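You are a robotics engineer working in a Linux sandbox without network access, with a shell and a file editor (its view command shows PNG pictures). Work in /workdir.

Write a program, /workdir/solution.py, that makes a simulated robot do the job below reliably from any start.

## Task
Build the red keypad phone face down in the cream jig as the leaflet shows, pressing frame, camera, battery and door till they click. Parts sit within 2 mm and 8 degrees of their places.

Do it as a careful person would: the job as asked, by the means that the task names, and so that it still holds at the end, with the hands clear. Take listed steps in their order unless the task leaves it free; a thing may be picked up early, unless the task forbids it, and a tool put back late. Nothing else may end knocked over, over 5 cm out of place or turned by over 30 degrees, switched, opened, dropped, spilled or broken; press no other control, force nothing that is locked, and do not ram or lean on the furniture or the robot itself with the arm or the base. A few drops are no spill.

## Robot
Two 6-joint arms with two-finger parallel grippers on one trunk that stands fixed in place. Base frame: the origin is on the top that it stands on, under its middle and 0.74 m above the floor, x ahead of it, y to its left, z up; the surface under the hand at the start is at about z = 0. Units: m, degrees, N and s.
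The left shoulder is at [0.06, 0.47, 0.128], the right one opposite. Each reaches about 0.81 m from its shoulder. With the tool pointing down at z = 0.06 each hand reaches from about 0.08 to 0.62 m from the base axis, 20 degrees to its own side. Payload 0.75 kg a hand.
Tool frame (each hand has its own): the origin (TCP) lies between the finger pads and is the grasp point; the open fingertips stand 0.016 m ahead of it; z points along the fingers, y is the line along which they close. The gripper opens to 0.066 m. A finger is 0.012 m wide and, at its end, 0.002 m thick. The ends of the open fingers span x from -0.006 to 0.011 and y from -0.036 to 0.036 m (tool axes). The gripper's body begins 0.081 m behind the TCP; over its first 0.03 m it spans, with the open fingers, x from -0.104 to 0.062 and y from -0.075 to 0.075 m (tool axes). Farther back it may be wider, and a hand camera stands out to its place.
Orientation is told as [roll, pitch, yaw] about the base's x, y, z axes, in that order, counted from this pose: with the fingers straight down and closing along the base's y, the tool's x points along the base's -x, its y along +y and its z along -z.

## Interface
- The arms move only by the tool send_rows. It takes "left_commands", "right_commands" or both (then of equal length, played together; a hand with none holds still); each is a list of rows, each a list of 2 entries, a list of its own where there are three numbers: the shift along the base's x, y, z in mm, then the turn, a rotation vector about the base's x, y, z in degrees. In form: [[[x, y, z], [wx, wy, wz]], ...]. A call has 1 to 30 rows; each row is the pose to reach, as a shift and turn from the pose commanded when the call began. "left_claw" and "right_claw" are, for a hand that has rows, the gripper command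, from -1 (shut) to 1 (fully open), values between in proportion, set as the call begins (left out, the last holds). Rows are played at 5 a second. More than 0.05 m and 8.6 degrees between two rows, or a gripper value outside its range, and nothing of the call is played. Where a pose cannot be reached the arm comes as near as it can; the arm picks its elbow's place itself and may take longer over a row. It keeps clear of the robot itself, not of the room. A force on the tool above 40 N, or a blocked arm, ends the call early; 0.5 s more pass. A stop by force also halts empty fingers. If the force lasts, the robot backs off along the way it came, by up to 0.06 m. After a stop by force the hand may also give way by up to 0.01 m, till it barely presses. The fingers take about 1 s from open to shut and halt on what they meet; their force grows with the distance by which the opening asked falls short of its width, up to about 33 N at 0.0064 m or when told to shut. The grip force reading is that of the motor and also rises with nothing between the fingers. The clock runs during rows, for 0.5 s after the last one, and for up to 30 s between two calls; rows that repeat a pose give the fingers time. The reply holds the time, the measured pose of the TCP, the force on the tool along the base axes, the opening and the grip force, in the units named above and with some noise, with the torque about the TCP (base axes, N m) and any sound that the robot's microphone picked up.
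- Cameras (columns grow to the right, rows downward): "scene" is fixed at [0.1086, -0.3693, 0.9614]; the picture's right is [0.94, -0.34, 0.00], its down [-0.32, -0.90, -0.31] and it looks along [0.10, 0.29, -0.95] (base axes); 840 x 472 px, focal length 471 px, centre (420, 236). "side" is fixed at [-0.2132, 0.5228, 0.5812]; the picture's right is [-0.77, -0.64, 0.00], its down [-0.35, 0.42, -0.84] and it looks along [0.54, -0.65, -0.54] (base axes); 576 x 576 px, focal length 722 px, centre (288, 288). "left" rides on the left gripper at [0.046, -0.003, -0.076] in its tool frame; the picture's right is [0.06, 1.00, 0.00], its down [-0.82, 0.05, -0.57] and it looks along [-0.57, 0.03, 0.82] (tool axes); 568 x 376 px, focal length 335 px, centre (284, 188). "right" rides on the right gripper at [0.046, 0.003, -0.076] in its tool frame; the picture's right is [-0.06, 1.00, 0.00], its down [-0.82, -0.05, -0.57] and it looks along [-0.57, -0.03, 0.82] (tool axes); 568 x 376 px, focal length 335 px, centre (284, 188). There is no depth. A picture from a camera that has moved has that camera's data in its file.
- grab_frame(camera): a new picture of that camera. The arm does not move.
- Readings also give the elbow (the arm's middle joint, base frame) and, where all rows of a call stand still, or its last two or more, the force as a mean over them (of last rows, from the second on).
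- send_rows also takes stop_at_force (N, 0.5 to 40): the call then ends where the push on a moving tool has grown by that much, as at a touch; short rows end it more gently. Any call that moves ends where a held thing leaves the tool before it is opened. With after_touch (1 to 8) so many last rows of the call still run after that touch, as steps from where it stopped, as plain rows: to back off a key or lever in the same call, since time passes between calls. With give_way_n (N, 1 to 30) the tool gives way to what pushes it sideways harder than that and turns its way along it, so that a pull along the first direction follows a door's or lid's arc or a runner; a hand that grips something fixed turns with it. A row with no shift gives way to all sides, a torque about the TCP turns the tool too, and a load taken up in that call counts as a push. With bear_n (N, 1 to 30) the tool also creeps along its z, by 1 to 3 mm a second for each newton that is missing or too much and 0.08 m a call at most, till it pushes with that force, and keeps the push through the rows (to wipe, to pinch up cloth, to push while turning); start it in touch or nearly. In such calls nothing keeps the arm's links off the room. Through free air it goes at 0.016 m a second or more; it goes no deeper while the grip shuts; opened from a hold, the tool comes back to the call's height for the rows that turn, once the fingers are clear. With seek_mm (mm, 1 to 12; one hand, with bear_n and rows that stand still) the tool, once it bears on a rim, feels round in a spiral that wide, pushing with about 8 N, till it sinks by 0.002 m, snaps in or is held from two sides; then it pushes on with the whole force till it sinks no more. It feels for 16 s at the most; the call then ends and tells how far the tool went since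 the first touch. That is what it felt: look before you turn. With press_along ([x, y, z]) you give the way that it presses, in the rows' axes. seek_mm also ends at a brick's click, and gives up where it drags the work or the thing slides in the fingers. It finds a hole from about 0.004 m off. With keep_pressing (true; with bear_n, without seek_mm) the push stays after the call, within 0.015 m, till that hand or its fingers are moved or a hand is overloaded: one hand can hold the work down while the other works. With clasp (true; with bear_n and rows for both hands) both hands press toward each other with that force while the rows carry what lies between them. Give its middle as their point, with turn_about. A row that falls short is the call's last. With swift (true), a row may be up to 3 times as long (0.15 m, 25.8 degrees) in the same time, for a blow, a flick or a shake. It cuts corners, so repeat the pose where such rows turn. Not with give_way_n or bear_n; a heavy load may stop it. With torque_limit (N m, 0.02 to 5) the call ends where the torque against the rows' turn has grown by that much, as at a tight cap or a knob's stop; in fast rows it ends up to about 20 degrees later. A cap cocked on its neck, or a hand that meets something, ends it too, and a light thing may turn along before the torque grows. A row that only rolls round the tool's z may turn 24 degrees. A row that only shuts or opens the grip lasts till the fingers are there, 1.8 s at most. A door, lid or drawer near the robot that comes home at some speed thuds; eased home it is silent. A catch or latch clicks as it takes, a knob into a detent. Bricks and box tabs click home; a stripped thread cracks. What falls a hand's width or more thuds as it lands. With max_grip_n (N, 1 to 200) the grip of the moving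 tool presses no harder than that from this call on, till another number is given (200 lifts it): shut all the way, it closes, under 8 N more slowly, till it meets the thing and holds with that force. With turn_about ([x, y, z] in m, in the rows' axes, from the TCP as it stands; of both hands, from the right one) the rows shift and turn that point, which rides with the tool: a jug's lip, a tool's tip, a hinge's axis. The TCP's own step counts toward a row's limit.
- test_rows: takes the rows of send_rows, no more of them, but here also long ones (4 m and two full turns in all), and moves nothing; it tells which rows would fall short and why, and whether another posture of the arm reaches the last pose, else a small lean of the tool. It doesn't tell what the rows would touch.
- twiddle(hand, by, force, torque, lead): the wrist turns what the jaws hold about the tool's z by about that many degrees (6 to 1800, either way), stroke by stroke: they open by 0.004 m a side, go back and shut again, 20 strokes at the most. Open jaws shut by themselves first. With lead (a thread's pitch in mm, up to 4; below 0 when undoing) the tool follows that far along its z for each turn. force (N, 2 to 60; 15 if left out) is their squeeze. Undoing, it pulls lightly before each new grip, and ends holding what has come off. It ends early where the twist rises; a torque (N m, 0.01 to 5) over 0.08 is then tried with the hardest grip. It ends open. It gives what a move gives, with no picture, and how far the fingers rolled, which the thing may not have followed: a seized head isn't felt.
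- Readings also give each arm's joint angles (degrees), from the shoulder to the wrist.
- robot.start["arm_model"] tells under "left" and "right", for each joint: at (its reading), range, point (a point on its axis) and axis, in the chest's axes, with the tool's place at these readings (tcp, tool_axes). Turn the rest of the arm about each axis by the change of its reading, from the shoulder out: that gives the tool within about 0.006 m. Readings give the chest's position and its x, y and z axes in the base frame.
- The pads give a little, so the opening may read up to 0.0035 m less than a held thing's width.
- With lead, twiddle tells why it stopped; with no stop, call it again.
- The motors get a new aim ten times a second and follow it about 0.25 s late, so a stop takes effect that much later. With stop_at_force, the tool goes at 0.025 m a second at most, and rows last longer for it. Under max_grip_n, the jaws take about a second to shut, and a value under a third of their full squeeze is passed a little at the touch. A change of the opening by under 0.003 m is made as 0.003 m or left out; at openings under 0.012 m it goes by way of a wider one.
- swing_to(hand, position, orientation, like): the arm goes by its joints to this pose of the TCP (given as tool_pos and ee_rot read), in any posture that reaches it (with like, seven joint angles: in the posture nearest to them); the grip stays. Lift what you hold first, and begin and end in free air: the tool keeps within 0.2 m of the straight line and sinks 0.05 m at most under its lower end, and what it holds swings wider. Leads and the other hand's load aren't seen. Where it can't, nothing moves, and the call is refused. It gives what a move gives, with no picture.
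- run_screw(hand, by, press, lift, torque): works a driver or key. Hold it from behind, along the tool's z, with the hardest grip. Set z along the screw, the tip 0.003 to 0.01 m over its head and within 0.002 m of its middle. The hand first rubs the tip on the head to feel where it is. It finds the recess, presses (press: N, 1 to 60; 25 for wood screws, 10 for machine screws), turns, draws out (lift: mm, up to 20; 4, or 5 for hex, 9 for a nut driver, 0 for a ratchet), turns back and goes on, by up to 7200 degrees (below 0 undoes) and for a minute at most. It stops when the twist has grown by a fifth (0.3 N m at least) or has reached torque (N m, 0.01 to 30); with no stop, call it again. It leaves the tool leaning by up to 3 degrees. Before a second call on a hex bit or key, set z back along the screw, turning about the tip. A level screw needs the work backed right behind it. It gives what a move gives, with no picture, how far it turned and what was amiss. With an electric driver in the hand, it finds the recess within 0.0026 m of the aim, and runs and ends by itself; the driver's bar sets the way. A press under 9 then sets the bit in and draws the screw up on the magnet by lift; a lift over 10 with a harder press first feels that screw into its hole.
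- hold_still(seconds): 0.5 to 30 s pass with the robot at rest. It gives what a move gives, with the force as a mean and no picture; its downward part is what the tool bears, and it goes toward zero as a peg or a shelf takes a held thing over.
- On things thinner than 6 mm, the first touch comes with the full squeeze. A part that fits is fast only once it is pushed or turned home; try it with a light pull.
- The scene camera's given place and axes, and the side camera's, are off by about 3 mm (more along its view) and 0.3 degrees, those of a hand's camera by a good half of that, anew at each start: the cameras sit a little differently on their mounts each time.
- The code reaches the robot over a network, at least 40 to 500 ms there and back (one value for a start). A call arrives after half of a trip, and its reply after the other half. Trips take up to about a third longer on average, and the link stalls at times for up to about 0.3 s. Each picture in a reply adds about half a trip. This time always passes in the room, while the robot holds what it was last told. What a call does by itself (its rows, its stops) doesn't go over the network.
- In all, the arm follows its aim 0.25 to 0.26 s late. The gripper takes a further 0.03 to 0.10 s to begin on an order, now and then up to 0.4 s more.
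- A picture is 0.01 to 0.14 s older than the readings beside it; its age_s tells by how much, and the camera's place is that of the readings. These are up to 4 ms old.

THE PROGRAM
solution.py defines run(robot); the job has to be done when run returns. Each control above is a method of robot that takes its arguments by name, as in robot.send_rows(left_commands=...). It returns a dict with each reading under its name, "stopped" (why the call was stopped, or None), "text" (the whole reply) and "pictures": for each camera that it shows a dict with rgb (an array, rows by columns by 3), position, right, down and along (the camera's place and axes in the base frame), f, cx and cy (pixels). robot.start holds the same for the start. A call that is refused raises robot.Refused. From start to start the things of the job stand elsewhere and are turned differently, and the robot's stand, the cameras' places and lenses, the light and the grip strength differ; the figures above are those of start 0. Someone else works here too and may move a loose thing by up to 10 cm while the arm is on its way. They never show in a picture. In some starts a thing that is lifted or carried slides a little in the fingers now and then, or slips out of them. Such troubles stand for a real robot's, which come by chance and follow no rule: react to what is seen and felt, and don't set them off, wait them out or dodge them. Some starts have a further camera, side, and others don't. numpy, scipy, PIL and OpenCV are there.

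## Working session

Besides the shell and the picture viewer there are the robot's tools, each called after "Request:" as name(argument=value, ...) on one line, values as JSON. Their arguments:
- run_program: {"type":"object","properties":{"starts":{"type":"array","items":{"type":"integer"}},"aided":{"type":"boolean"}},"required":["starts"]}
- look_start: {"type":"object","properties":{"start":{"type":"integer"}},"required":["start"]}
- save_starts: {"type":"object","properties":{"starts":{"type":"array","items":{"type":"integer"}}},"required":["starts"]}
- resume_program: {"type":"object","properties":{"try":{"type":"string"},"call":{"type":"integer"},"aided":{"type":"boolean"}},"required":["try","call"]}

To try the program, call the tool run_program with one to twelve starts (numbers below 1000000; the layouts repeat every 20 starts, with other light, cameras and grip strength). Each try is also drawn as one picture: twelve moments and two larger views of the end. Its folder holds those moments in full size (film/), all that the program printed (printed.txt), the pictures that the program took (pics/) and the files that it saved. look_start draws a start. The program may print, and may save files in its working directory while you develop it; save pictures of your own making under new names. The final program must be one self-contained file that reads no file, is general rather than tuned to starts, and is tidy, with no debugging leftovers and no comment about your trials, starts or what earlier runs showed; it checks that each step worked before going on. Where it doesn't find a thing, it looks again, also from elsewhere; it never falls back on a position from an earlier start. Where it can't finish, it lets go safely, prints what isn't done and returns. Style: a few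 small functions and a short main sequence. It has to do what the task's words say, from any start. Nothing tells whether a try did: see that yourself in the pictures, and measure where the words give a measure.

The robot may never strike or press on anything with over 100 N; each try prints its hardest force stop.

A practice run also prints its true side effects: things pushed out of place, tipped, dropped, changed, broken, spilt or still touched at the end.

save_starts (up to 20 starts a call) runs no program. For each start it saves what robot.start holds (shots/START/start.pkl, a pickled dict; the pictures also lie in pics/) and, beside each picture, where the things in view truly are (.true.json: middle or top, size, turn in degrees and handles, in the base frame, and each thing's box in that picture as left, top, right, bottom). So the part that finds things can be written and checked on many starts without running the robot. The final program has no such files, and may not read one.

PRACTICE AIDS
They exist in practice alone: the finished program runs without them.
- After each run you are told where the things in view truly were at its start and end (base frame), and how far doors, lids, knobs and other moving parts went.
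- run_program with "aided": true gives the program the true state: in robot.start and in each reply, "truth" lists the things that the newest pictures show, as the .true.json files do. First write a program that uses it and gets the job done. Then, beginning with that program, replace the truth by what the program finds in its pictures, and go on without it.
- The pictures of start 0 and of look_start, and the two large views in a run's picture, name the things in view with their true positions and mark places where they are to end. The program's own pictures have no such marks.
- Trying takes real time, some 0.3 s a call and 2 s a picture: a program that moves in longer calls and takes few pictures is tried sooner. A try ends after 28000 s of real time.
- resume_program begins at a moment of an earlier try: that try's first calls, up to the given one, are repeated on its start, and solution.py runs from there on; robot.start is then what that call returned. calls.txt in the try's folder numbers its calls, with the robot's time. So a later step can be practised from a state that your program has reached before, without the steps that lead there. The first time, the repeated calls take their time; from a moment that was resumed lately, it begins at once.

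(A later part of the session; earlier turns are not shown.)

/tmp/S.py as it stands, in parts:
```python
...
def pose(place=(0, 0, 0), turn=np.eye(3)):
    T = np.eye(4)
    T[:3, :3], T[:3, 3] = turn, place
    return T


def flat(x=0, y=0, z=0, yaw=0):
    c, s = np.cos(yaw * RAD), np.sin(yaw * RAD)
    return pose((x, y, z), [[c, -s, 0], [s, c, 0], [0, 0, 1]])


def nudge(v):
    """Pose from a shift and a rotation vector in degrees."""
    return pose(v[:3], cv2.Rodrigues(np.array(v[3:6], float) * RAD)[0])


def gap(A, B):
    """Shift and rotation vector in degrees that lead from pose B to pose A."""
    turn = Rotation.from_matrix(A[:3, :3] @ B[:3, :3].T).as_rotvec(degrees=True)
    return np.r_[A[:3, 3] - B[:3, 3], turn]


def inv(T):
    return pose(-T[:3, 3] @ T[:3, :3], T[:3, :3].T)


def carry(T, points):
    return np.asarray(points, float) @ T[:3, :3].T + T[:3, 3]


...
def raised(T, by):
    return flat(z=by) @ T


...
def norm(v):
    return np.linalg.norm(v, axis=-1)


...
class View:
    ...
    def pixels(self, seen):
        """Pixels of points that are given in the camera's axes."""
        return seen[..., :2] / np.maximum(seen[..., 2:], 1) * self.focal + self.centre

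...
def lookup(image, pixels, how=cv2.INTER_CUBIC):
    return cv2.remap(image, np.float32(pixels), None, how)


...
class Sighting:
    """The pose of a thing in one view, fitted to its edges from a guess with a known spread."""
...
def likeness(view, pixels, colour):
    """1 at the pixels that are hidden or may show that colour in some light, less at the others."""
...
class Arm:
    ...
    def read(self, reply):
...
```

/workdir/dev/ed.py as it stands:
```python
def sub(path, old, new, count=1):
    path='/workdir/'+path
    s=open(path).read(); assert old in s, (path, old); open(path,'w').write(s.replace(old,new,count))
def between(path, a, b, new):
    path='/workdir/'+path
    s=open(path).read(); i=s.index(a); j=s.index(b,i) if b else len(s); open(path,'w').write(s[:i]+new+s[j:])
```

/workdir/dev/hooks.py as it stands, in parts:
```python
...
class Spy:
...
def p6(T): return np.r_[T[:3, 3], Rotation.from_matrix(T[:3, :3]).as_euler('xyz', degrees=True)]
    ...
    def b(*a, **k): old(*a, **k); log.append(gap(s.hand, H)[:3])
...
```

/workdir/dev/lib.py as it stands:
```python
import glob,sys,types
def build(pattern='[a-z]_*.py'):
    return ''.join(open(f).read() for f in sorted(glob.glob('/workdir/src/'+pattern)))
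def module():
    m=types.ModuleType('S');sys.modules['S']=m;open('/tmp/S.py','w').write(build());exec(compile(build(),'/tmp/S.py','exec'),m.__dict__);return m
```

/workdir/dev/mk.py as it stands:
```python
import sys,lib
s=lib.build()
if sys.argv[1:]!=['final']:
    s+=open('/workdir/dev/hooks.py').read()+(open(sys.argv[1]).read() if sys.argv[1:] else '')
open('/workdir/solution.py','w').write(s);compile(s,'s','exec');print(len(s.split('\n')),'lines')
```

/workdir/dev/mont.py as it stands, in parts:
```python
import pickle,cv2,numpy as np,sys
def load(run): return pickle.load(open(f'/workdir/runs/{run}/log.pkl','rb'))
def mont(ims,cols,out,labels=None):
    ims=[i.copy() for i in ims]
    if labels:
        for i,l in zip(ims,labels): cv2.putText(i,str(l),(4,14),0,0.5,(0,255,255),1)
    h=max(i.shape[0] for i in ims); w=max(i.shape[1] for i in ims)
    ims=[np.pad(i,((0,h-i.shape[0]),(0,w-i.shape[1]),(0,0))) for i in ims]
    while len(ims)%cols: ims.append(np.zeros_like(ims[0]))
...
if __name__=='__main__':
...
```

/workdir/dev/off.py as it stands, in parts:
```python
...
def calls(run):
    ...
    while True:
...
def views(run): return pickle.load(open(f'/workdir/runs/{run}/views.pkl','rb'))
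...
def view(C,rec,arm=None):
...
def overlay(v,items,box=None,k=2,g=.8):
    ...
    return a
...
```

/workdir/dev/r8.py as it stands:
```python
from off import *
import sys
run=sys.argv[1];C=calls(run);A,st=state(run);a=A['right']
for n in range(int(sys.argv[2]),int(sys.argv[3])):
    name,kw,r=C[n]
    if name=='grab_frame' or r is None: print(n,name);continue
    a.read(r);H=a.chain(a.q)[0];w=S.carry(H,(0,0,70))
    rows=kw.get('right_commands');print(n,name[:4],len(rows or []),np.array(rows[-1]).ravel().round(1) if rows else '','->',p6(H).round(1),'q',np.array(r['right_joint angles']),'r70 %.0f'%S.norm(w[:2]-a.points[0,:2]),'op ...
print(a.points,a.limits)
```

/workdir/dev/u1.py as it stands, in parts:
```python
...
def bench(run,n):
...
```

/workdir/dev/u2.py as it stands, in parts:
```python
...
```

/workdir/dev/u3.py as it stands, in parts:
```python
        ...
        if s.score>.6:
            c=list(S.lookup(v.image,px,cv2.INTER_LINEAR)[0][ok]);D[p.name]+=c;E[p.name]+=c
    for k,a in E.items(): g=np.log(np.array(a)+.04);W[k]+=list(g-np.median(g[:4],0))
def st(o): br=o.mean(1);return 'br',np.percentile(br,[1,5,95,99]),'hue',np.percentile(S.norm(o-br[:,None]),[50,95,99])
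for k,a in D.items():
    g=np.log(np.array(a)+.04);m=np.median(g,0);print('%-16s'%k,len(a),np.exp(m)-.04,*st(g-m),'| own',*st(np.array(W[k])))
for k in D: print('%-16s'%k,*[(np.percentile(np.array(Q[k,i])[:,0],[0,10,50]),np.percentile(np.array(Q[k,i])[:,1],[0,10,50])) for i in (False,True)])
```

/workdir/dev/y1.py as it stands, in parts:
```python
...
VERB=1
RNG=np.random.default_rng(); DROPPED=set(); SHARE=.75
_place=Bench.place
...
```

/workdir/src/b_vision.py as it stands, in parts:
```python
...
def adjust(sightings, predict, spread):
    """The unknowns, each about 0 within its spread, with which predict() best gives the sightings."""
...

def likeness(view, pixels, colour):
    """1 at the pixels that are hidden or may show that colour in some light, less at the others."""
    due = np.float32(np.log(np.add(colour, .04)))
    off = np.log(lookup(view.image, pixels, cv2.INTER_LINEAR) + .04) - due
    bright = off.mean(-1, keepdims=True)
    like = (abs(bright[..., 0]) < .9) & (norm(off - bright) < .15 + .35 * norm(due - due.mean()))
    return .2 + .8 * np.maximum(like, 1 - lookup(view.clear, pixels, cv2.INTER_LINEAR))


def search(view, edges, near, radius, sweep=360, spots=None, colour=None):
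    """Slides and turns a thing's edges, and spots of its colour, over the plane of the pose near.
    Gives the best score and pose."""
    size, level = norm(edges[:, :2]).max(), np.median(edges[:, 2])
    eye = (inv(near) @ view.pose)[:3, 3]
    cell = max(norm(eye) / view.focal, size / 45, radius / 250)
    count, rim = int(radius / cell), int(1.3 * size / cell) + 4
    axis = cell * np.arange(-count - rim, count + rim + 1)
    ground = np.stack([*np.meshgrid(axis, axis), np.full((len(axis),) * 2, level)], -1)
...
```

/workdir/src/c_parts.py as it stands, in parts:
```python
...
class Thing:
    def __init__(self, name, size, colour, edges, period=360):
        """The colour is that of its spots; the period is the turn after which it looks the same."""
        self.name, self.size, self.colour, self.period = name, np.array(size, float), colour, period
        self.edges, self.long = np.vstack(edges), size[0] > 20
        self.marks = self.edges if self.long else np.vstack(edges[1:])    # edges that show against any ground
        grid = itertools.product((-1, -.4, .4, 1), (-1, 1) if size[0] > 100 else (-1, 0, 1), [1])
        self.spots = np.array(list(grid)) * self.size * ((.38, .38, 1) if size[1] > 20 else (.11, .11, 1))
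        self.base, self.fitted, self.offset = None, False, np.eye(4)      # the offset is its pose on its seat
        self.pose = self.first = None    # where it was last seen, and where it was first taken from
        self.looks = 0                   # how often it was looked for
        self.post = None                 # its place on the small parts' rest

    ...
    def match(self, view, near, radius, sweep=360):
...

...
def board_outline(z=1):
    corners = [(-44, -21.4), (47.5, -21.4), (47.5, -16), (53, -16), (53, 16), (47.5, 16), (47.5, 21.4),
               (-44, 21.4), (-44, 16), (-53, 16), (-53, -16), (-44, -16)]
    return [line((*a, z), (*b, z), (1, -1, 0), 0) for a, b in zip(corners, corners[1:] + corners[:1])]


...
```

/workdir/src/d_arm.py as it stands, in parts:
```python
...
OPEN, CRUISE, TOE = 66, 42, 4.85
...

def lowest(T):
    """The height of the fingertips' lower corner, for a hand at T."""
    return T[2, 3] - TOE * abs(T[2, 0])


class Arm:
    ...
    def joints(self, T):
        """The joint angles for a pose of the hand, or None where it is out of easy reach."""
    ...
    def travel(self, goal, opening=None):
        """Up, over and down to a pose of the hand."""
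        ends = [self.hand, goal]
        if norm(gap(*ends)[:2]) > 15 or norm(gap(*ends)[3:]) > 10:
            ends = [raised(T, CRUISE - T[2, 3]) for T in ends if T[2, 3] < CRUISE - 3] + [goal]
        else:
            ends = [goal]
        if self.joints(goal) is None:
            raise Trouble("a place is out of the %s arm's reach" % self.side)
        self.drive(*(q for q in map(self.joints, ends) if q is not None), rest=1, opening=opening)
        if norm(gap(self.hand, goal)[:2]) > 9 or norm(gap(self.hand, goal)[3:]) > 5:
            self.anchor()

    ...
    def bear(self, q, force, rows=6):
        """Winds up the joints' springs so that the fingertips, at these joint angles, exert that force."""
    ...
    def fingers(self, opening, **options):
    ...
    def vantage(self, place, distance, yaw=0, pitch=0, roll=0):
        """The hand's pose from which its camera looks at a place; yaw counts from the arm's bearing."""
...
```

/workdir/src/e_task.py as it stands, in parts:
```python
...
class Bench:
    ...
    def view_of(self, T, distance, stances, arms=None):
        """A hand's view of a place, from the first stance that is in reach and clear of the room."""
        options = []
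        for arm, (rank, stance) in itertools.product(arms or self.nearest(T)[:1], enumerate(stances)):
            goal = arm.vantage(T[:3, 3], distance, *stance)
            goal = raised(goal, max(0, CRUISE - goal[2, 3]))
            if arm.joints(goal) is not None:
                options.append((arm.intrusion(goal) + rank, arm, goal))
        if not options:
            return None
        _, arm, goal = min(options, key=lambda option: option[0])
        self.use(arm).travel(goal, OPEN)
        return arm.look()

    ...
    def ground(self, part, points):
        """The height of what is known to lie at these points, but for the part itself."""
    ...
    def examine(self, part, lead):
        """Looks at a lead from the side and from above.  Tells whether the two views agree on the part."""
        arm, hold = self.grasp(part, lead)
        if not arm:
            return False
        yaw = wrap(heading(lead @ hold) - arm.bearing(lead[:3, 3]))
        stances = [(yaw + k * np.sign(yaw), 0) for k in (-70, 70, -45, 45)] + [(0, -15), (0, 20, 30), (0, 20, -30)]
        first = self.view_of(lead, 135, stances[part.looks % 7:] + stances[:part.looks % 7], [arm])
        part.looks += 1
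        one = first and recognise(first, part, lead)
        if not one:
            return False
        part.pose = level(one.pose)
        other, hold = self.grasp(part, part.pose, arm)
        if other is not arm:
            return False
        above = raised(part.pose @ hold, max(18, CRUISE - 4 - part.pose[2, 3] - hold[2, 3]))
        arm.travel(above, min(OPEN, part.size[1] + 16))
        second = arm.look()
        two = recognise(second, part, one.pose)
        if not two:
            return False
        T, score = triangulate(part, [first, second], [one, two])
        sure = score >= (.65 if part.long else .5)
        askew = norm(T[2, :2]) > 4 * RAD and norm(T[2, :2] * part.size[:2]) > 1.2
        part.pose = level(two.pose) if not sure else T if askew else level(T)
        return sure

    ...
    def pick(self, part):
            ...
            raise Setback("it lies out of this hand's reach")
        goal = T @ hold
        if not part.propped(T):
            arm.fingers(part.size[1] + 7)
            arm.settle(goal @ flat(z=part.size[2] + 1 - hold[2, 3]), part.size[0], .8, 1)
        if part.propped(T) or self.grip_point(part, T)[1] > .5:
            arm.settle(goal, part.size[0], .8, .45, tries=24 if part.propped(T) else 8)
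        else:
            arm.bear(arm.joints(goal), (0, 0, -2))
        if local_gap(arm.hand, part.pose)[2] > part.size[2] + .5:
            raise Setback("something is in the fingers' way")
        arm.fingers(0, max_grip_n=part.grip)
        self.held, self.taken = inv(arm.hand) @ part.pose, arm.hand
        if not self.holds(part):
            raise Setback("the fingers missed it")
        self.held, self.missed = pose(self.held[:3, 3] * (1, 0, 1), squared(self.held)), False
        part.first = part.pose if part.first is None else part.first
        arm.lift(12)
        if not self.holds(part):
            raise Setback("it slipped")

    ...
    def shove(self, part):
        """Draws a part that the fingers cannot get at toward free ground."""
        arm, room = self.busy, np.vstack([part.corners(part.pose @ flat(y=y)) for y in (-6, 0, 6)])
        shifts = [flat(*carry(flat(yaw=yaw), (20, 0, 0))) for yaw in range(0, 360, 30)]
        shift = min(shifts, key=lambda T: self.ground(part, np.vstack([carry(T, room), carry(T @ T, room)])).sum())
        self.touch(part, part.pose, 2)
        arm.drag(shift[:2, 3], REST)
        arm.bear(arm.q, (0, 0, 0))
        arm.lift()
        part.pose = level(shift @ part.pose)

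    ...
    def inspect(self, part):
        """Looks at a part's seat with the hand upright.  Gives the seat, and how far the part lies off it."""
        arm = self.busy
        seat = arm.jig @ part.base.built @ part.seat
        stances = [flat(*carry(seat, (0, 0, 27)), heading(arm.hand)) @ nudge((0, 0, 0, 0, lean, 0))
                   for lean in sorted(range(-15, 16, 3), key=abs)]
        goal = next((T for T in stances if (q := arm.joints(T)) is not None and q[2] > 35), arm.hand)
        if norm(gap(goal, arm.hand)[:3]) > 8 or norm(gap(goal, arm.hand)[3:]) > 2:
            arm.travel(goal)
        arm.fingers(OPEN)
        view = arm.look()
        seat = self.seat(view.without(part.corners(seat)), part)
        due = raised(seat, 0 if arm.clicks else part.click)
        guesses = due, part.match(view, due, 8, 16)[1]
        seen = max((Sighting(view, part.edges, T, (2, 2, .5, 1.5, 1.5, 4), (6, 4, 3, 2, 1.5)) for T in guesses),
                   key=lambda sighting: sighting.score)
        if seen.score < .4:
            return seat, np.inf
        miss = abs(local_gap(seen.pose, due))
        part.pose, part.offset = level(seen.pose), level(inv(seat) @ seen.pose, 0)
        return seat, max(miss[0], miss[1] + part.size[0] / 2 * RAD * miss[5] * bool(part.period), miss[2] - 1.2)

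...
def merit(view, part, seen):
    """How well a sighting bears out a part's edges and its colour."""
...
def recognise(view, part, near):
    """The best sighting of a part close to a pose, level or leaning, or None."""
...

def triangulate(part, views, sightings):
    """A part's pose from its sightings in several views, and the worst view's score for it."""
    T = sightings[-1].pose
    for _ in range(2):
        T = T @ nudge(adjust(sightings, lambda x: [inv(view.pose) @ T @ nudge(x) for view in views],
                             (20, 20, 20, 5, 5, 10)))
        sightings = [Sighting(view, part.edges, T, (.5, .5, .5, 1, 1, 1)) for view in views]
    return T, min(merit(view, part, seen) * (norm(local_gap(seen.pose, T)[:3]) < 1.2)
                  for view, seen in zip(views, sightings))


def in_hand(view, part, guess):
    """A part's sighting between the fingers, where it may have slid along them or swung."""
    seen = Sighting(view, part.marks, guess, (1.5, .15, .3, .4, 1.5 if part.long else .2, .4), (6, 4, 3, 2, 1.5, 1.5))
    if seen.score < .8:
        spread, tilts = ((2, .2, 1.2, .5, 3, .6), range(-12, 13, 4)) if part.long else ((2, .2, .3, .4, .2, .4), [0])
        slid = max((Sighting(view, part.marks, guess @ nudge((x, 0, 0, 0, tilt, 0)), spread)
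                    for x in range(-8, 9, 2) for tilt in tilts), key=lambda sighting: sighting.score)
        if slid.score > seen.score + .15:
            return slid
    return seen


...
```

```bash
cd /workdir/dev; cat > u4.py <<'EOF'
# u4.py RUN name n1,n2,.. : sightings at the true-ish pose, with details
from u1 import *
ims=[];labs=[]
for spec in sys.argv[1:]:
    run,name,ns,near=spec.split(':');near=S.flat(*map(float,near.split(',')))
    C=calls(run);V={r[0]:r for r in views(run)};fs=sorted(int(f.split('_')[-1][:-4]) for f in glob.glob(f'/workdir/runs/{run}/state_*.pkl'));b=bench(run,fs[0])
    p=[p for p in b.parts if name in p.name][-1 if name=='door' else 0]
    for n in map(int,ns.split(',')):
        rec=V[n];arm=[a for a in b.arms if a.side==rec[1]][0];v=view(C,rec,arm)
        s=S.recognise(v,p,near);ok=bool(s)
        s=s or S.Sighting(v,p.edges,near,(3,3,2,3,3,3),(6,4,3,2,1.5,1.5));px=v.pixels(S.carry(s.seen,p.spots))[None]
        print(n,p.name,ok,'score %.2f shown %.2f like %.2f'%(s.score,s.shown,S.likeness(v,px,p.colour).mean()),np.median(S.lookup(v.image,px)[0],0),p6(s.pose))
        ims.append(overlay(v,[(p.edges,s.pose)],k=1));labs.append(str(n))
mont(ims[:9],3,'a.png',labs[:9])
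EOF
python u4.py 041_start8:microphone:227:150,-304,16,-99 041_start8:SIM:636:214,-370,16,-99 041_start8:door:1104,1106:87,-108,0,-64 041_start3:display:105,107:203,25,16,-68 041_start3:board:320,322,324:299,5,8,-52; grep -E "tri" ../runs/041_start3/printed.txt | sed -n '4,6p;14,17p'; sed -n '/FIT #1102/,/#1114/p' ../runs/041_start8/printed.txt | grep tri;  python r8.py 041_start8 49 56 | cut -c1-200 | head -7
```

```text
227 microphone False score 1.00 shown 1.00 like 0.20 [0.93 0.95 0.93] [ 151.14 -304.64   17.76   -1.16    0.67  -99.47]
636 SIM card False score 0.98 shown 1.00 like 0.20 [0.85 0.81 0.49] [ 214.18 -370.45   15.65    1.2     0.61  -99.7 ]
1104 battery door True score 0.90 shown 0.96 like 0.90 [0.61 0.25 0.24] [  86.54 -107.2     0.96   -0.36    1.12  -64.91]
1106 battery door True score 0.98 shown 0.55 like 1.00 [0.46 0.2  0.2 ] [  87.16 -108.81    0.33   -0.07    0.33  -64.55]
105 display True score 0.91 shown 1.00 like 0.93 [0.7  0.68 0.64] [204.58  24.83  16.11  -2.72   0.49 -68.05]
107 display True score 0.94 shown 1.00 like 0.93 [0.75 0.72 0.67] [203.29  25.42  16.34  -0.25  -0.94 -68.3 ]
320 circuit board True score 0.69 shown 0.71 like 0.80 [0.23 0.31 0.24] [299.01   4.54   8.65  -0.3    8.11 -52.75]
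322 circuit board True score 0.76 shown 0.75 like 0.70 [0.33 0.38 0.29] [299.69   4.76  10.12   0.89   7.89 -53.19]
324 circuit board False score 0.68 shown 0.97 like 0.70 [0.31 0.37 0.29] [299.47   4.22   8.93  -0.09   8.3  -52.97]
   tri 0.00 [203.7   24.57  17.74  -3.29  -0.21 -68.17]
   tri 0.00 [203.53  24.72  17.6    3.29  -0.02 -68.43]
   tri 0.80 [203.76  25.25  16.81  -2.14   0.   -68.17]
   tri 0.65 [263.97  90.93  17.01  -0.25  -0.25 -68.29]
   tri 0.55 [299.32   4.9    8.84   0.24   8.89 -52.83]
   tri 0.00 [  86.87 -107.86    1.53   -0.21    0.65  -64.69]
   tri 0.00 [  86.82 -107.66    1.57   -0.34    0.59  -64.68]
49 send 8 [-2.4  4.4 -5.2  1.4 -0.5  0.1] -> [231.4 126.2   9.6   0.1 -14.7  87.9] q [ 72.7  52.4   0.   46.2   4.2  67.3 -16.4] r70 603 op 66 
50 send 6 [ 0.  0.  0. -0.  0.  0.] -> [232.5 130.1  18.6  -0.1 -15.8  87.7] q [ 72.7  52.    0.   45.4   4.2  67.4 -16.1] r70 606 op 66 
51 send 4 [-0. -0.  0.  0.  0.  0.] -> [232.4 130.8  18.7  -0.2 -16.   87.7] q [ 72.7  52.    0.   45.4   4.2  67.1 -16.1] r70 606 op 66 
52 send 4 [-0.  -0.1 -0.6  0.   0.   0. ] -> [231.8 128.9  16.2  -0.1 -15.5  87.7] q [ 72.7  52.    0.   45.8   4.2  67.2 -16.1] r70 605 op 66 
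53 send 1 [0. 0. 0. 0. 0. 0.] -> [232.4 130.6  21.   -0.2 -15.9  87.7] q [ 72.7  52.    0.   44.9   4.2  67.8 -16.1] r70 606 op 0 
54 send 1 [0. 0. 0. 0. 0. 0.] -> [232.4 130.6  21.   -0.2 -15.9  87.7] q [ 72.7  52.    0.   44.9   4.2  67.8 -16.1] r70 606 op 54 
55 send 8 [ 1.   1.9 50.1  1.7 -0.5 -0.3] -> [233.1 130.9  53.9  -0.4 -15.9  87.7] q [ 72.7  51.3   0.   40.1   3.8  73.3 -15.6] r70 607 op 54 
```

View /workdir/dev/a.png

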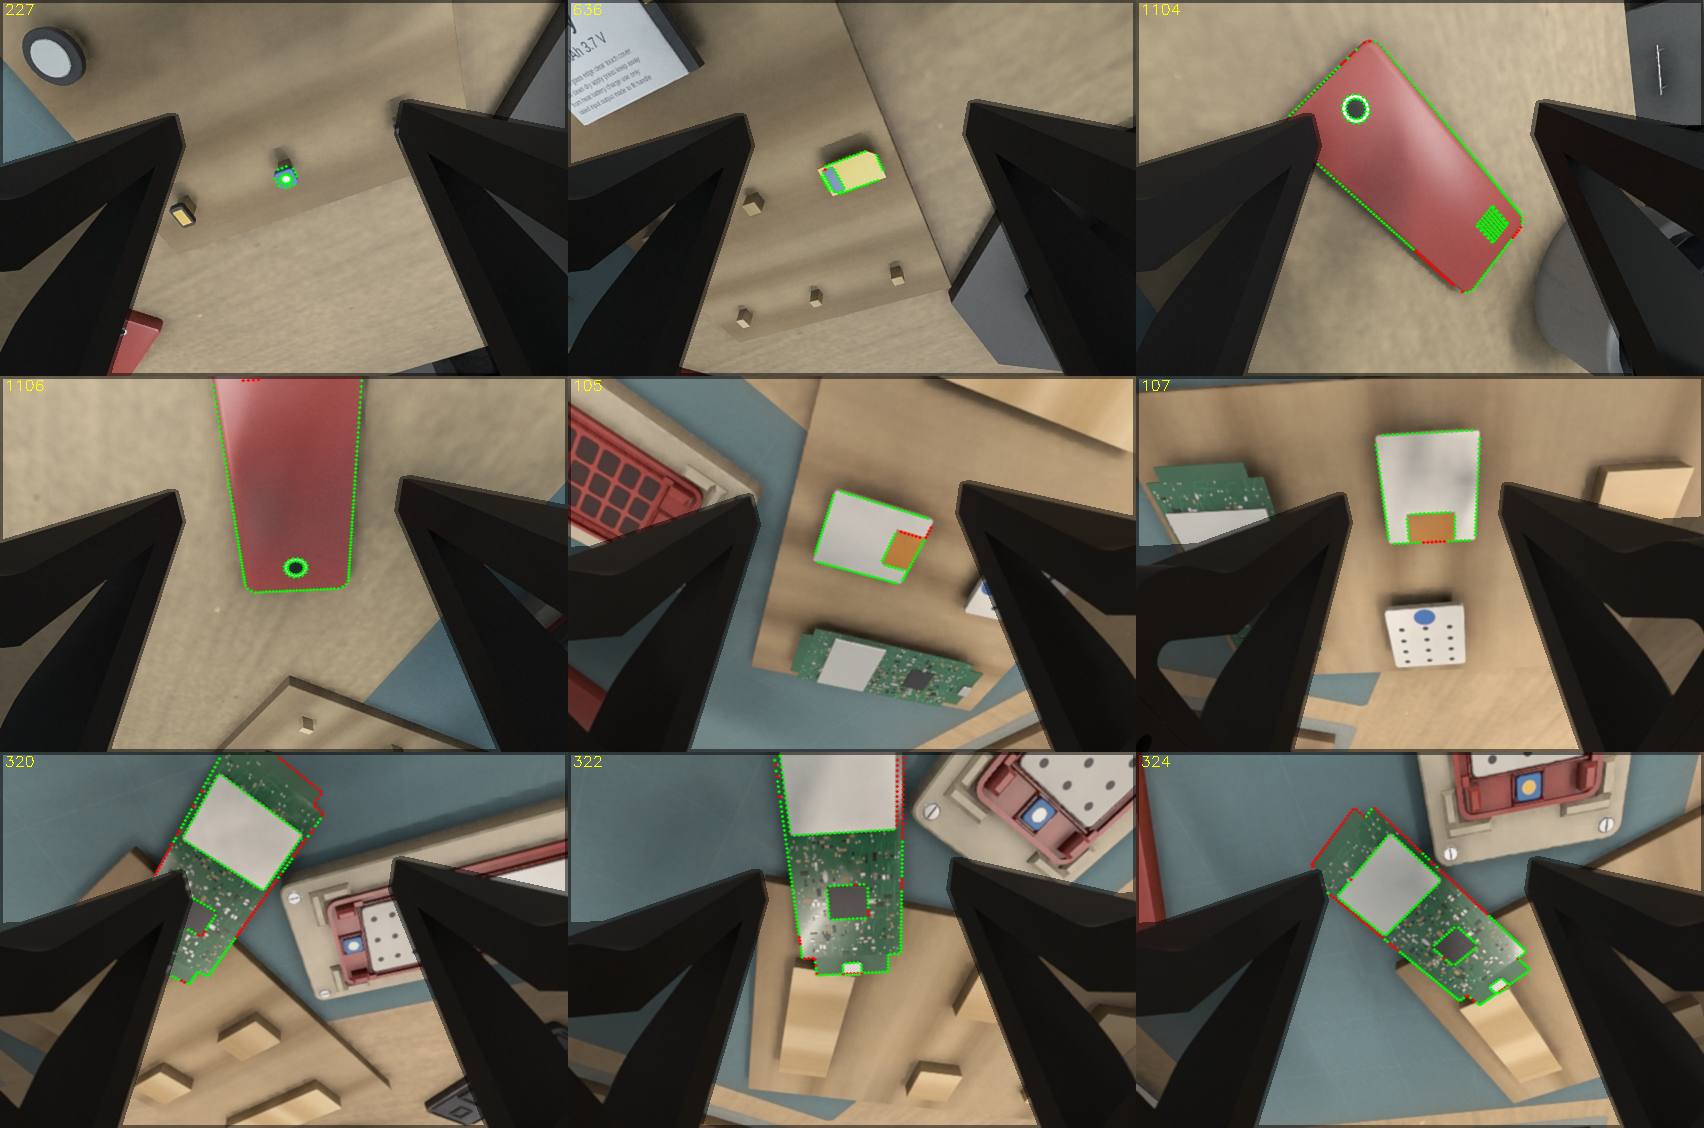

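```bash
cd /workdir/dev; cat > u5.py <<'EOF'
# u5.py RUN from name... : changes in the truth
from off import *
import sys
C=calls(sys.argv[1]);last={}
for n,(name,kw,r) in enumerate(C):
    for t in (r or {}).get('truth') or []:
        if any(k in t['name'] for k in sys.argv[3:]):
            cur=np.r_[np.array(t['centre'])*1000,t['yaw'],t['tilt']];k=t['name']
            if k in last and n>int(sys.argv[2]) and np.abs(cur-last[k][1])[:3].max()>1.5: print(k,last[k][0],last[k][1],'->',n,cur)
            last[k]=n,cur
EOF
python u5.py 041_start8 634 speaker motor; python r8.py 041_start8 730 739 | cut -c1-170 | head -9; sed -n '/FIT #1102/,$p' ../runs/041_start8/printed.txt | grep -v "rec #\|examine\|tri \|settle True" | sed 's/  */ /g' | cut -c1-170 | tail -14
```

```text
loudspeaker 667 [ 251.  -50.   24. -103.    0.] -> 668 [ 249.  -50.   25. -102.    4.]
vibration motor 667 [272. -50.  23. -89.   0.] -> 668 [270. -49.  26. -88.   4.]
loudspeaker 668 [ 249.  -50.   25. -102.    4.] -> 669 [ 251.  -50.   24. -102.    0.]
vibration motor 668 [270. -49.  26. -88.   4.] -> 669 [271. -50.  23. -96.   0.]
loudspeaker 704 [ 252.  -50.   24. -101.    0.] -> 705 [276. -50.  27. -81. 158.]
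vibration motor 704 [273. -50.  23. -97.   0.] -> 705 [ 271.  -49.   23. -101.    0.]
loudspeaker 1084 [276. -50.  27. -81. 158.] -> 1085 [310. -48.   3. -80. 179.]
vibration motor 1216 [272. -50.  23. -81.   0.] -> 1217 [273. -42.  25. -65.  24.]
730 grab_frame
731 send 1 [0. 0. 0. 0. 0. 0.] -> [ 327.7 -138.8   32.6   -0.4   -0.1   96.1] q [ 51.5  20.7   0.   97.1  -0.3  62.  -44.5] r70 425 op 24 
732 send 11 [ -0.1   5.3 -26.    1.1  -0.7  -0.1] -> [ 327.8 -138.6    0.2   -0.5   -0.2   95.9] q [ 51.5  23.6   0.   99.3  -0.3  56.6 -44.2] r70 425 op 24 
733 send 4 [-0. -0. -0.  0.  0.  0.] -> [ 326.4 -137.7    1.6   -0.5   -0.3   95.9] q [ 51.7  23.4   0.   99.3  -0.3  56.7 -44.1] r70 425 op 24 
734 send 6 [ -3.9  -4.5 -13.9  -1.3   1.1  -0. ] -> [ 326.8 -137.2   -0.4   -0.7   -0.6   95.8] q [ 51.7  23.5   0.   99.6  -0.2  56.  -44.1] r70 425 op 24 
735 send 1 [0. 0. 0. 0. 0. 0.] -> [ 326.6 -137.2   -0.4   -0.6   -0.6   95.8] q [ 51.7  23.5   0.   99.7   0.   56.  -44.1] r70 425 op 20 
736 send 1 [0. 0. 0. 0. 0. 0.] -> [ 326.3 -137.4   -0.3   -0.6   -0.6   95.8] q [ 51.7  23.5   0.   99.6   0.   56.1 -44.1] r70 425 op 27 
737 send 11 [ 4.7  5.9 73.2  2.5 -1.9 -0. ] -> [ 327.2 -137.    52.7   -0.8   -0.5   95.9] q [ 51.7  18.8   0.   95.7  -0.3  64.5 -44.1] r70 426 op 27 
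738 swin 0  -> [ 327.1 -137.    53.3   -0.8   -0.5   95.9] q [ 51.7  18.7   0.   95.7  -0.3  64.7 -44.1] r70 426 op 27 
 picked #1166 width 47.3 force 12.4 hold [ 0.9 -0. -2.1 0. 0.02 0. ]
DROP #1170 battery door f 0.26 [129.36 -94.69 41.64 -71.59] true [133. -94. 0. 8. -73. 0.]
Setback with the battery door: dropped on purpose
 located #1202 battery door right [128.51 -93.85 0.92 -72.36] true [133. -94. 0. 8. -73. 0.]
 picked #1211 width 47.3 force 12.7 hold [ 0.72 0. -2.4 0. -2.94 0. ]
 aim #1213 0.91 hold [ 0.95 -0.06 -2.13 0.01 -2.7 -0.08] on seat [ 0.41 0.78 12.41 -0.1 -0.03 -0.35] base [ 0.45 -0.14 -0.09] true [261. -89. 33. 42. -90. 0.]
 aim #1226 0.88 hold [ 1.11 -0.07 -2.2 0.02 -2.6 -0.09] on seat [-0.3 0.2 5.08 0.18 0.13 -0.11] base [ 0.45 -0.14 -0.09] true [260. -89. 26. 34. -90. 0.]
 inspect #1231 miss 0.77 0.94 0.94 [ 0.77 -0.13 -0.09] true [260. -90. 23. 31. -90. 0.]
 ! #1240 send_rows None ['heard: snap']
 press #1242 height 0.16 F 16
 inspect #1244 miss 1.31 0.95 0.96 [ 1.31 -0.34 -0.08] true [260. -90. 21. 29. -90. 0.]
FIT #1244 t2096 battery door
The phone is built.
calls 1246 sim 2101.3 real 2146 cpu 210 fitted 12 
```

```bash
cd /workdir/dev; cat > /tmp/e8.py <<'EOF'
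from ed import *
F='src/e_task.py';B='src/b_vision.py';P='src/c_parts.py';D='src/d_arm.py'
between(B,"def likeness(","def search(",'''def likeness(view, pixels, colour):
    """1 at the pixels that are hidden, glare or may show that colour in some light, less at the others."""
    due, shown = np.float32(np.log(np.add(colour, .04))), lookup(view.image, pixels, cv2.INTER_LINEAR)
    off = np.log(shown + .04) - due
    bright = off.mean(-1, keepdims=True)
    like = (abs(bright[..., 0]) < .9) & (norm(off - bright) < .15 + .35 * norm(due - due.mean()))
    return .2 + .8 * np.maximum(like | (shown.max(-1) > .78), 1 - lookup(view.clear, pixels, cv2.INTER_LINEAR))


''')
sub(P,"itertools.product((-1, -.4, .4, 1), (-1, 1)","itertools.product((-1, 0, 1), (-1, 1)")
sub(P,"(*b, z), (1, -1, 0), 0)","(*b, z), (1, -1, .45), 0)")
between(F,"def triangulate(","def in_hand(",'''def triangulate(part, views, sightings):
    """A part's pose as the second of two views has it, and the worse view's merit for that.
    The first view may be a little displaced, as the arm is not quite where it reads."""
    T = sightings[1].pose

    def predict(x):
        return inv(views[0].pose) @ flat(*x[6:]) @ T @ nudge(x), inv(views[1].pose) @ T @ nudge(x)

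    for _ in range(2):
        x = adjust(sightings, predict, (20, 20, 20, 5, 5, 10, .6, .6, .6))
        poses = [view.pose @ seen for view, seen in zip(views, predict(x))]
        sightings = [Sighting(view, part.edges, guess, (.5, .5, .5, 1, 1, 1)) for view, guess in zip(views, poses)]
        T = poses[1]
    agree = norm(x[6:]) < 3.5 and all(norm(gap(seen.pose, guess)[:3]) < 1.2 for seen, guess in zip(sightings, poses))
    return T, agree * min(merit(view, part, seen) for view, seen in zip(views, sightings))


''')
sub(F,"(.65 if part.long else .5)","(.6 if part.long else .5)")
sub(F,"""        seen = max((Sighting(view, part.edges, T, (2, 2, .5, 1.5, 1.5, 4), (6, 4, 3, 2, 1.5)) for T in guesses),
                   key=lambda sighting: sighting.score)
        if seen.score < .4:""","""        seen = max((Sighting(view, part.edges, T, (2, 2, .5, 1.5, 1.5, 4), (6, 4, 3, 2, 1.5)) for T in guesses),
                   key=lambda sighting: merit(view, part, sighting))
        if merit(view, part, seen) < .35:""")
sub(F,"""            arm.bear(arm.joints(goal), (0, 0, -2))
""","""            arm.bear(arm.joints(goal), (0, 0, -2))
            arm.bear(arm.q, (0, 0, -.7), rows=3)
""")
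sub(F,"""        arm.fingers(0, max_grip_n=part.grip)
""","""        for grip in (part.grip, part.grip + 4):
            if arm.opening > part.size[1] + .5:
                arm.fingers(0, max_grip_n=grip)
""")
sub(F,"""        shift = min(shifts, key=lambda T: self.ground(part, np.vstack([carry(T, room), carry(T @ T, room)])).sum())
""","""        shift = min(shifts, key=lambda T: self.ground(part, np.vstack([carry(T, room), carry(T @ T, room)])).sum()
                    + norm(gap(T @ part.pose, arm.jig)[:2]) / 4)
""")
sub(D,'''def lowest(T):
    """The height of the fingertips' lower corner, for a hand at T."""
    return T[2, 3] - TOE * abs(T[2, 0])
''','''def lowest(T, opening=0):
    """The height of the fingertips' lowest corner, for a hand at T."""
    return T[2, 3] - TOE * abs(T[2, 0]) - opening / 2 * abs(T[2, 1])


def cruising(T):
    """A pose of the hand, raised till the open fingers clear all that lies about."""
    return raised(T, max(0, CRUISE - lowest(T, OPEN)))
''')
sub(D,"ends = [raised(T, CRUISE - T[2, 3]) for T in ends if T[2, 3] < CRUISE - 3] + [goal]","ends = [cruising(T) for T in ends if lowest(T, OPEN) < CRUISE - 5] + [goal]")
sub(F,"""            goal = arm.vantage(T[:3, 3], distance, *stance)
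            goal = raised(goal, max(0, CRUISE - goal[2, 3]))
""","""            goal = cruising(arm.vantage(T[:3, 3], distance, *stance))
""")
EOF
PYTHONPATH=. python /tmp/e8.py
cat > u6.py <<'EOF'
# replays the first examine of each part: triangulated z and merits
from u1 import *
import collections
Z=collections.defaultdict(list)
for run in sys.argv[1:]:
    fs=sorted(int(f.split('_')[-1][:-4]) for f in glob.glob(f'/workdir/runs/{run}/state_*.pkl'))
    C=calls(run);V={r[0]:r for r in views(run)};b=bench(run,fs[0]);recs=[];done=set()
    for l in open(f'/workdir/runs/{run}/printed.txt'):
        m=re.match(r'   rec #(\d+) (.*?) ([01]\.\d\d) \[(.*)\]',l)
        if m: recs.append(m)
        if l.startswith('   tri') and recs[-1].group(2) not in done:
            done.add(recs[-1].group(2));p=[p for p in b.parts if p.name==recs[-1].group(2)][0];vs=[];ss=[]
            for m in recs[-2:]:
                rec=V[int(m.group(1))];x=np.array(m.group(4).split(),float);T=S.pose(x[:3],Rotation.from_euler('xyz',x[3:],degrees=True).as_matrix())
                arm=[a for a in b.arms if a.side==rec[1]][0];vs.append(view(C,rec,arm));ss.append(S.Sighting(vs[-1],p.edges,T,(3,3,2.5,1,1,4)))
            T,sc=S.triangulate(p,vs,ss);old=np.array(re.search(r'\[(.*)\]',l).group(1).split(),float)
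            Z[p.name].append((sc,T[2,3],old[2],S.norm(T[2,:2])/S.RAD))
for k,a in Z.items(): a=np.array(a);print('%-15s'%k,'merit',np.sort(a[:,0])[:4],'z',a[:,1].round(1),'sd %.2f old %.2f'%(a[:,1].std(),a[:,2].std()),'tilt %.1f'%a[:,3].max())
EOF
python u6.py 039_start3 039_start8 039_start9 039_start16 039_start18 039_start12 041_start3 041_start8 034_start8 032_start7 030_start6 030_start4 029_start0
```

```text
Traceback (most recent call last):
  File "/workdir/dev/u6.py", line 7, in <module>
    C=calls(run);V={r[0]:r for r in views(run)};b=bench(run,fs[0]);recs=[];done=set()
                                                            ~~^^^
IndexError: list index out of range
```

```bash
cd /workdir/dev; sed -i 's/^    C=calls(run);V=/    if not fs: continue\n    C=calls(run);V=/' u6.py; python u6.py 039_start3 039_start8 039_start9 039_start16 039_start18 039_start12 041_start3 041_start8 034_start8 032_start7 030_start6 030_start4 029_start0 | sed 's/  */ /g'
```

```text
front housing merit [0. 0.86 0.87 0.96] z [16.2 16. 15.7 15.4 16.5 16.2 18.5 16.3 15.4 16.3] sd 0.83 old 0.72 tilt 10.1
display merit [0.68 0.76 0.78 0.8 ] z [16.5 15.9 16.2 16.1 16.4 16.4 16.7 15.8 15.8 17.3] sd 0.44 old 0.57 tilt 3.0
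keymat merit [0.67 0.69 0.69 0.7 ] z [16.6 16.2 16.4 16.2 15.9 16.6 17. 16.5 16.2 16.4] sd 0.28 old 0.33 tilt 0.5
microphone merit [0.43 1. 1. 1. ] z [16.2 15.8 16.9 16.3 16.4 16.5 8.8 16. 16.3 15.7] sd 2.25 old 2.15 tilt 9.5
earpiece merit [1. 1. 1. 1.] z [15.8 16.3 17.1 16.4 16.2 16.7 15.8 16.7 16.2 16. ] sd 0.41 old 0.39 tilt 1.4
circuit board merit [0.74 0.76 0.79 0.89] z [16.9 15.7 16.1 16.2 15.8 16.5 16.8 16.4 15.6] sd 0.42 old 0.47 tilt 0.3
middle frame merit [0.85 0.89 0.94 0.94] z [0.4 0.8 0.6 0.7 0.6 0.9 0.9 0.5] sd 0.18 old 0.21 tilt 0.7
camera merit [0.22 0.7 0.86 0.91] z [15.2 16.6 16.7 16.1 16.2 16.1 15.4 16. ] sd 0.49 old 0.54 tilt 1.7
vibration motor merit [0.92 0.94 0.94 0.97] z [16.8 16.8 16.5 16.7 16.6 17. ] sd 0.16 old 0.17 tilt 2.1
loudspeaker merit [0.9 0.96 0.98 0.98] z [16.4 15.8 15.9 16. 16.1 15.9] sd 0.18 old 0.28 tilt 1.6
SIM card merit [1. 1. 1. 1.] z [16.6 17. 16.5 16.5 16.6 16.6] sd 0.16 old 0.19 tilt 1.5
battery merit [0.93 1. 1. 1. ] z [16.6 16.7 16.5 16.7 16.8 16.8] sd 0.10 old 0.32 tilt 0.3
battery door merit [0.72 0.79 0.84 0.89] z [1.2 1.1 0.7 0.6 1.4] sd 0.28 old 0.49 tilt 2.6
```

```bash
cd /workdir/dev; python - <<'EOF'
from ed import *
sub('src/c_parts.py',"else (-1, 0, 1), [1])","else (-1, -.45, .45, 1), [1])")
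s=open('u3.py').read()
s=s[:s.index('def st(o)')].replace("c=list(S.lookup","LK[p.name,bool(mi)].append((S.likeness(v,px,p.colour).mean(),*np.median(S.lookup(v.image,px)[0],0)));c=list(S.lookup").replace("for run in","LK=collections.defaultdict(list)\nfor run in",1)
s+='''for k in D:
    print('%-16s'%k,*[np.percentile(np.array(LK[k,i])[:,0],[0,10,50]) for i in (False,True) if LK[k,i]])
for i in (False,True): print(np.array(sorted(LK['camera',i]))[:7].round(2).tolist())
'''
open('u7.py','w').write(s)
EOF
python u7.py 039_start3 039_start8 039_start9 039_start16 039_start18 039_start12 034_start8 032_start7 030_start6 030_start4 029_start0 028_start1 028_start2
```

```text
front housing    [0.87 1.   1.  ] [1. 1. 1.]
display          [0.87 0.87 0.87] [0.87 0.87 0.87]
keymat           [1. 1. 1.] [1. 1. 1.]
microphone       [1. 1. 1.] [1. 1. 1.]
earpiece         [1. 1. 1.] [1. 1. 1.]
circuit board    [0.73 0.87 1.  ] [0.87 1.   1.  ]
middle frame     [1. 1. 1.] [1. 1. 1.]
camera           [0.33 1.   1.  ]
vibration motor  [1. 1. 1.] [1. 1. 1.]
loudspeaker      [1. 1. 1.] [1. 1. 1.]
SIM card         [1. 1. 1.] [1. 1. 1.]
battery          [1. 1. 1.] [1. 1. 1.]
battery door     [1. 1. 1.] [1. 1. 1.]
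[[0.33000001311302185, 0.6299999952316284, 0.6499999761581421, 0.699999988079071], [0.800000011920929, 0.23999999463558197, 0.25999999046325684, 0.36000001430511475], [0.9300000071525574, 0.12999999523162842, 0.17000000178813934, 0.2800000011920929], [1.0, 0.07000000029802322, 0.10999999940395355, 0.20000000298023224], [1.0, 0.07000000029802322, 0.10999999940395355, 0.2199999988079071], [1.0, 0.09000000357627869, 0.10999999940395355, 0.20999999344348907], [1.0, 0.09000000357627869, 0.11999999731779099, 0.2199999988079071]]
[]
```

```bash
cd /workdir/dev; python - <<'EOF'
from ed import *
between('src/b_vision.py',"def likeness(","def search(",'''def likeness(view, pixels, colour):
    """1 at the pixels that are hidden or may show that colour in some light or under a sheen, less at the others."""
    due, shown = np.float32(np.log(np.add(colour, .04))), lookup(view.image, pixels, cv2.INTER_LINEAR)
    like = shown.max(-1) > .8
    for sheen in (0, np.maximum(0, shown.min(-1, keepdims=True) - min(colour))):
        off = np.log(shown - sheen + .04) - due
        bright = off.mean(-1, keepdims=True)
        like |= (abs(bright[..., 0]) < .9) & (norm(off - bright) < .15 + .35 * norm(due - due.mean()))
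    return .2 + .8 * np.maximum(like, 1 - lookup(view.clear, pixels, cv2.INTER_LINEAR))


''')
sub('dev/y1.py',"SHARE=.75","SHARE=.6")
EOF
sed -i 's/^for i in (False,True): print.*//' u7.py; python u7.py 039_start3 039_start8 039_start9  034_start8 032_start7 030_start6 030_start4 | grep -E "board|camera"; python u2.py 039_start12 battery 457 480 240 -110 16 -95 | sed 's/array//g; s/  */ /g'; python mk.py y1.py
```

```text
circuit board    [0.87 0.87 1.  ] [0.87 0.96 1.  ]
camera           [0.87 1.   1.  ]
461 5.1s ('0.65 0.65', ([ 257.03, -116.64, 7.1 , 2.48, 35.09, 10.18])) spot 0.32 [ 264.72 -125.91 0. -81.67]
463 5.3s None spot 0.32 [222.25 -85.08 0. 179.29]
465 5.3s ('0.71 0.69', ([ 257.15, -115.05, 6.59, 6.62, 23.02, 9.04])) spot 0.28 [231.86 -30.26 0. -1.67]
467 5.2s None spot 0.26 [ 222.43 -138.01 16. 0.24]
469 5.0s ('0.71 0.71', ([ 261.69, -116.64, 2.49, 0.83, 34.58, 7.67])) spot 0.31 [ 264.52 -120.39 0. 97.38]
471 4.6s None spot 0.27 [221.01 -28.63 0. 179.29]
478 4.6s ('0.65 0.65', ([ 246.43, -112.53, 20.48, 15.23, -4.64, 102.79])) spot 0.29 [ 264.22 -123.8 0. 99.29]
480 5.4s ('0.69 0.57', ([ 265.83, -117.41, -4.43, 11.03, -1.07, 98.53])) spot 0.27 [ 253.93 -123.59 16. 93.57]
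1297 lines
```

Request:
run_program(starts=[3,12], aided=true)

```text
start 3: the program ran to its end; ended at 1645 s after 976 calls; force stops 0; side effects: none; picture: runs/042_start3/film.png
truly, at the start (base frame, m): front housing middle [0.122, 0.035, 0.02], turned -68.0 degrees; rubber keymat middle [0.18, 0.098, 0.018], turned -68.0 degrees; display module middle [0.209, 0.028, 0.018], turned -68.0 degrees; earpiece middle [0.159, -0.267, 0.018], turned -97.0 degrees; microphone middle [0.154, -0.317, 0.018], turned -97.0 degrees; keypad circuit board middle [0.269, 0.094, 0.017], turned -68.0 degrees; loudspeaker middle [0.233, -0.276, 0.018], turned -97.0 degrees; vibration motor middle [0.227, -0.33, 0.018], turned -97.0 degrees; sim card middle [0.221, -0.38, 0.016], turned -97.0 degrees; middle frame middle [0.103, -0.123, 0.005], turned 133.0 degrees; camera module middle [0.148, -0.366, 0.019], turned -97.0 degrees; keypad battery middle [0.305, -0.334, 0.019], turned -97.0 degrees; battery door middle [0.436, -0.049, 0.004], turned -118.0 degrees; top cap middle [0.455, 0.51, 0.013], turned -90.0 degrees; bottom cap middle [0.365, 0.51, 0.005], turned -90.0 degrees; charging board middle [0.396, 0.36, 0.021], turned -90.0 degrees
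truly, at the end (base frame, m): front housing middle [0.26, -0.09, 0.016], turned -90.0 degrees; rubber keymat middle [0.26, -0.068, 0.015], turned -89.0 degrees; display module middle [0.26, -0.112, 0.015], turned -89.0 degrees; earpiece middle [0.26, -0.14, 0.015], turned -90.0 degrees; microphone middle [0.259, -0.042, 0.015], turned -90.0 degrees; keypad circuit board middle [0.26, -0.09, 0.018], turned -90.0 degrees; loudspeaker middle [0.25, -0.05, 0.024], turned -88.0 degrees; vibration motor middle [0.273, -0.205, 0.002], turned 99.0 degrees; sim card middle [0.26, -0.091, 0.022], turned -90.0 degrees; middle frame middle [0.26, -0.09, 0.02], turned -90.0 degrees; camera module middle [0.26, -0.132, 0.024], turned 2.0 degrees; keypad battery middle [0.26, -0.09, 0.025], turned -90.0 degrees; battery door middle [0.26, -0.09, 0.025], turned -90.0 degrees; spring plate middle [0.24, 0.36, 0.018], turned -90.0 degrees; copper contact plate middle [0.318, 0.36, 0.021], turned -90.0 degrees; small parts rest middle [0.235, -0.33, 0.008], turned -96.0 degrees

start 12: the program ran to its end; ended at 1468 s after 886 calls; force stops 0; side effects: none; picture: runs/042_start12/film.png
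truly, at the start (base frame, m): front housing middle [0.179, 0.114, 0.02], turned -92.0 degrees; rubber keymat middle [0.258, 0.148, 0.018], turned -92.0 degrees; display module middle [0.256, 0.072, 0.018], turned -92.0 degrees; earpiece middle [0.201, -0.206, 0.018], turned -113.0 degrees; keypad circuit board middle [0.337, 0.108, 0.017], turned -92.0 degrees; loudspeaker middle [0.27, -0.234, 0.018], turned -113.0 degrees; vibration motor middle [0.249, -0.285, 0.018], turned -113.0 degrees; sim card middle [0.23, -0.331, 0.016], turned -113.0 degrees; middle frame middle [0.306, -0.081, 0.005], turned -97.0 degrees; camera module middle [0.163, -0.298, 0.019], turned -113.0 degrees; keypad battery middle [0.323, -0.31, 0.019], turned -113.0 degrees; battery door middle [0.378, -0.086, 0.004], turned -88.0 degrees; housing parts rest middle [0.259, 0.111, 0.008], turned -92.0 degrees; small parts rest middle [0.258, -0.283, 0.008], turned -113.0 degrees; keypad phone leaflet middle [0.542, -0.166, 0.133], turned -91.0 degrees; button cap middle [0.29, 0.265, 0.015], turned -90.0 degrees
truly, at the end (base frame, m): front housing middle [0.21, -0.09, 0.016], turned -90.0 degrees; rubber keymat middle [0.21, -0.069, 0.015], turned -90.0 degrees; display module middle [0.211, -0.112, 0.015], turned -90.0 degrees; earpiece middle [0.21, -0.14, 0.015], turned 90.0 degrees; keypad circuit board middle [0.21, -0.09, 0.018], turned -90.0 degrees; loudspeaker middle [0.201, -0.05, 0.024], turned -73.0 degrees; vibration motor middle [0.222, -0.05, 0.023], turned -93.0 degrees; sim card middle [0.21, -0.091, 0.022], turned -90.0 degrees; middle frame middle [0.21, -0.09, 0.02], turned -90.0 degrees; camera module middle [0.21, -0.132, 0.024], turned -90.0 degrees; keypad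 battery middle [0.21, -0.09, 0.025], turned -90.0 degrees; battery door middle [0.21, -0.09, 0.025], turned -90.0 degrees; copper contact plate middle [0.268, 0.36, 0.021], turned -90.0 degrees; spring plate middle [0.19, 0.36, 0.018], turned -90.0 degrees; circuit parts rest middle [0.268, 0.325, 0.008], turned -90.0 degrees; charging board middle [0.346, 0.36, 0.021], turned -90.0 degrees
```

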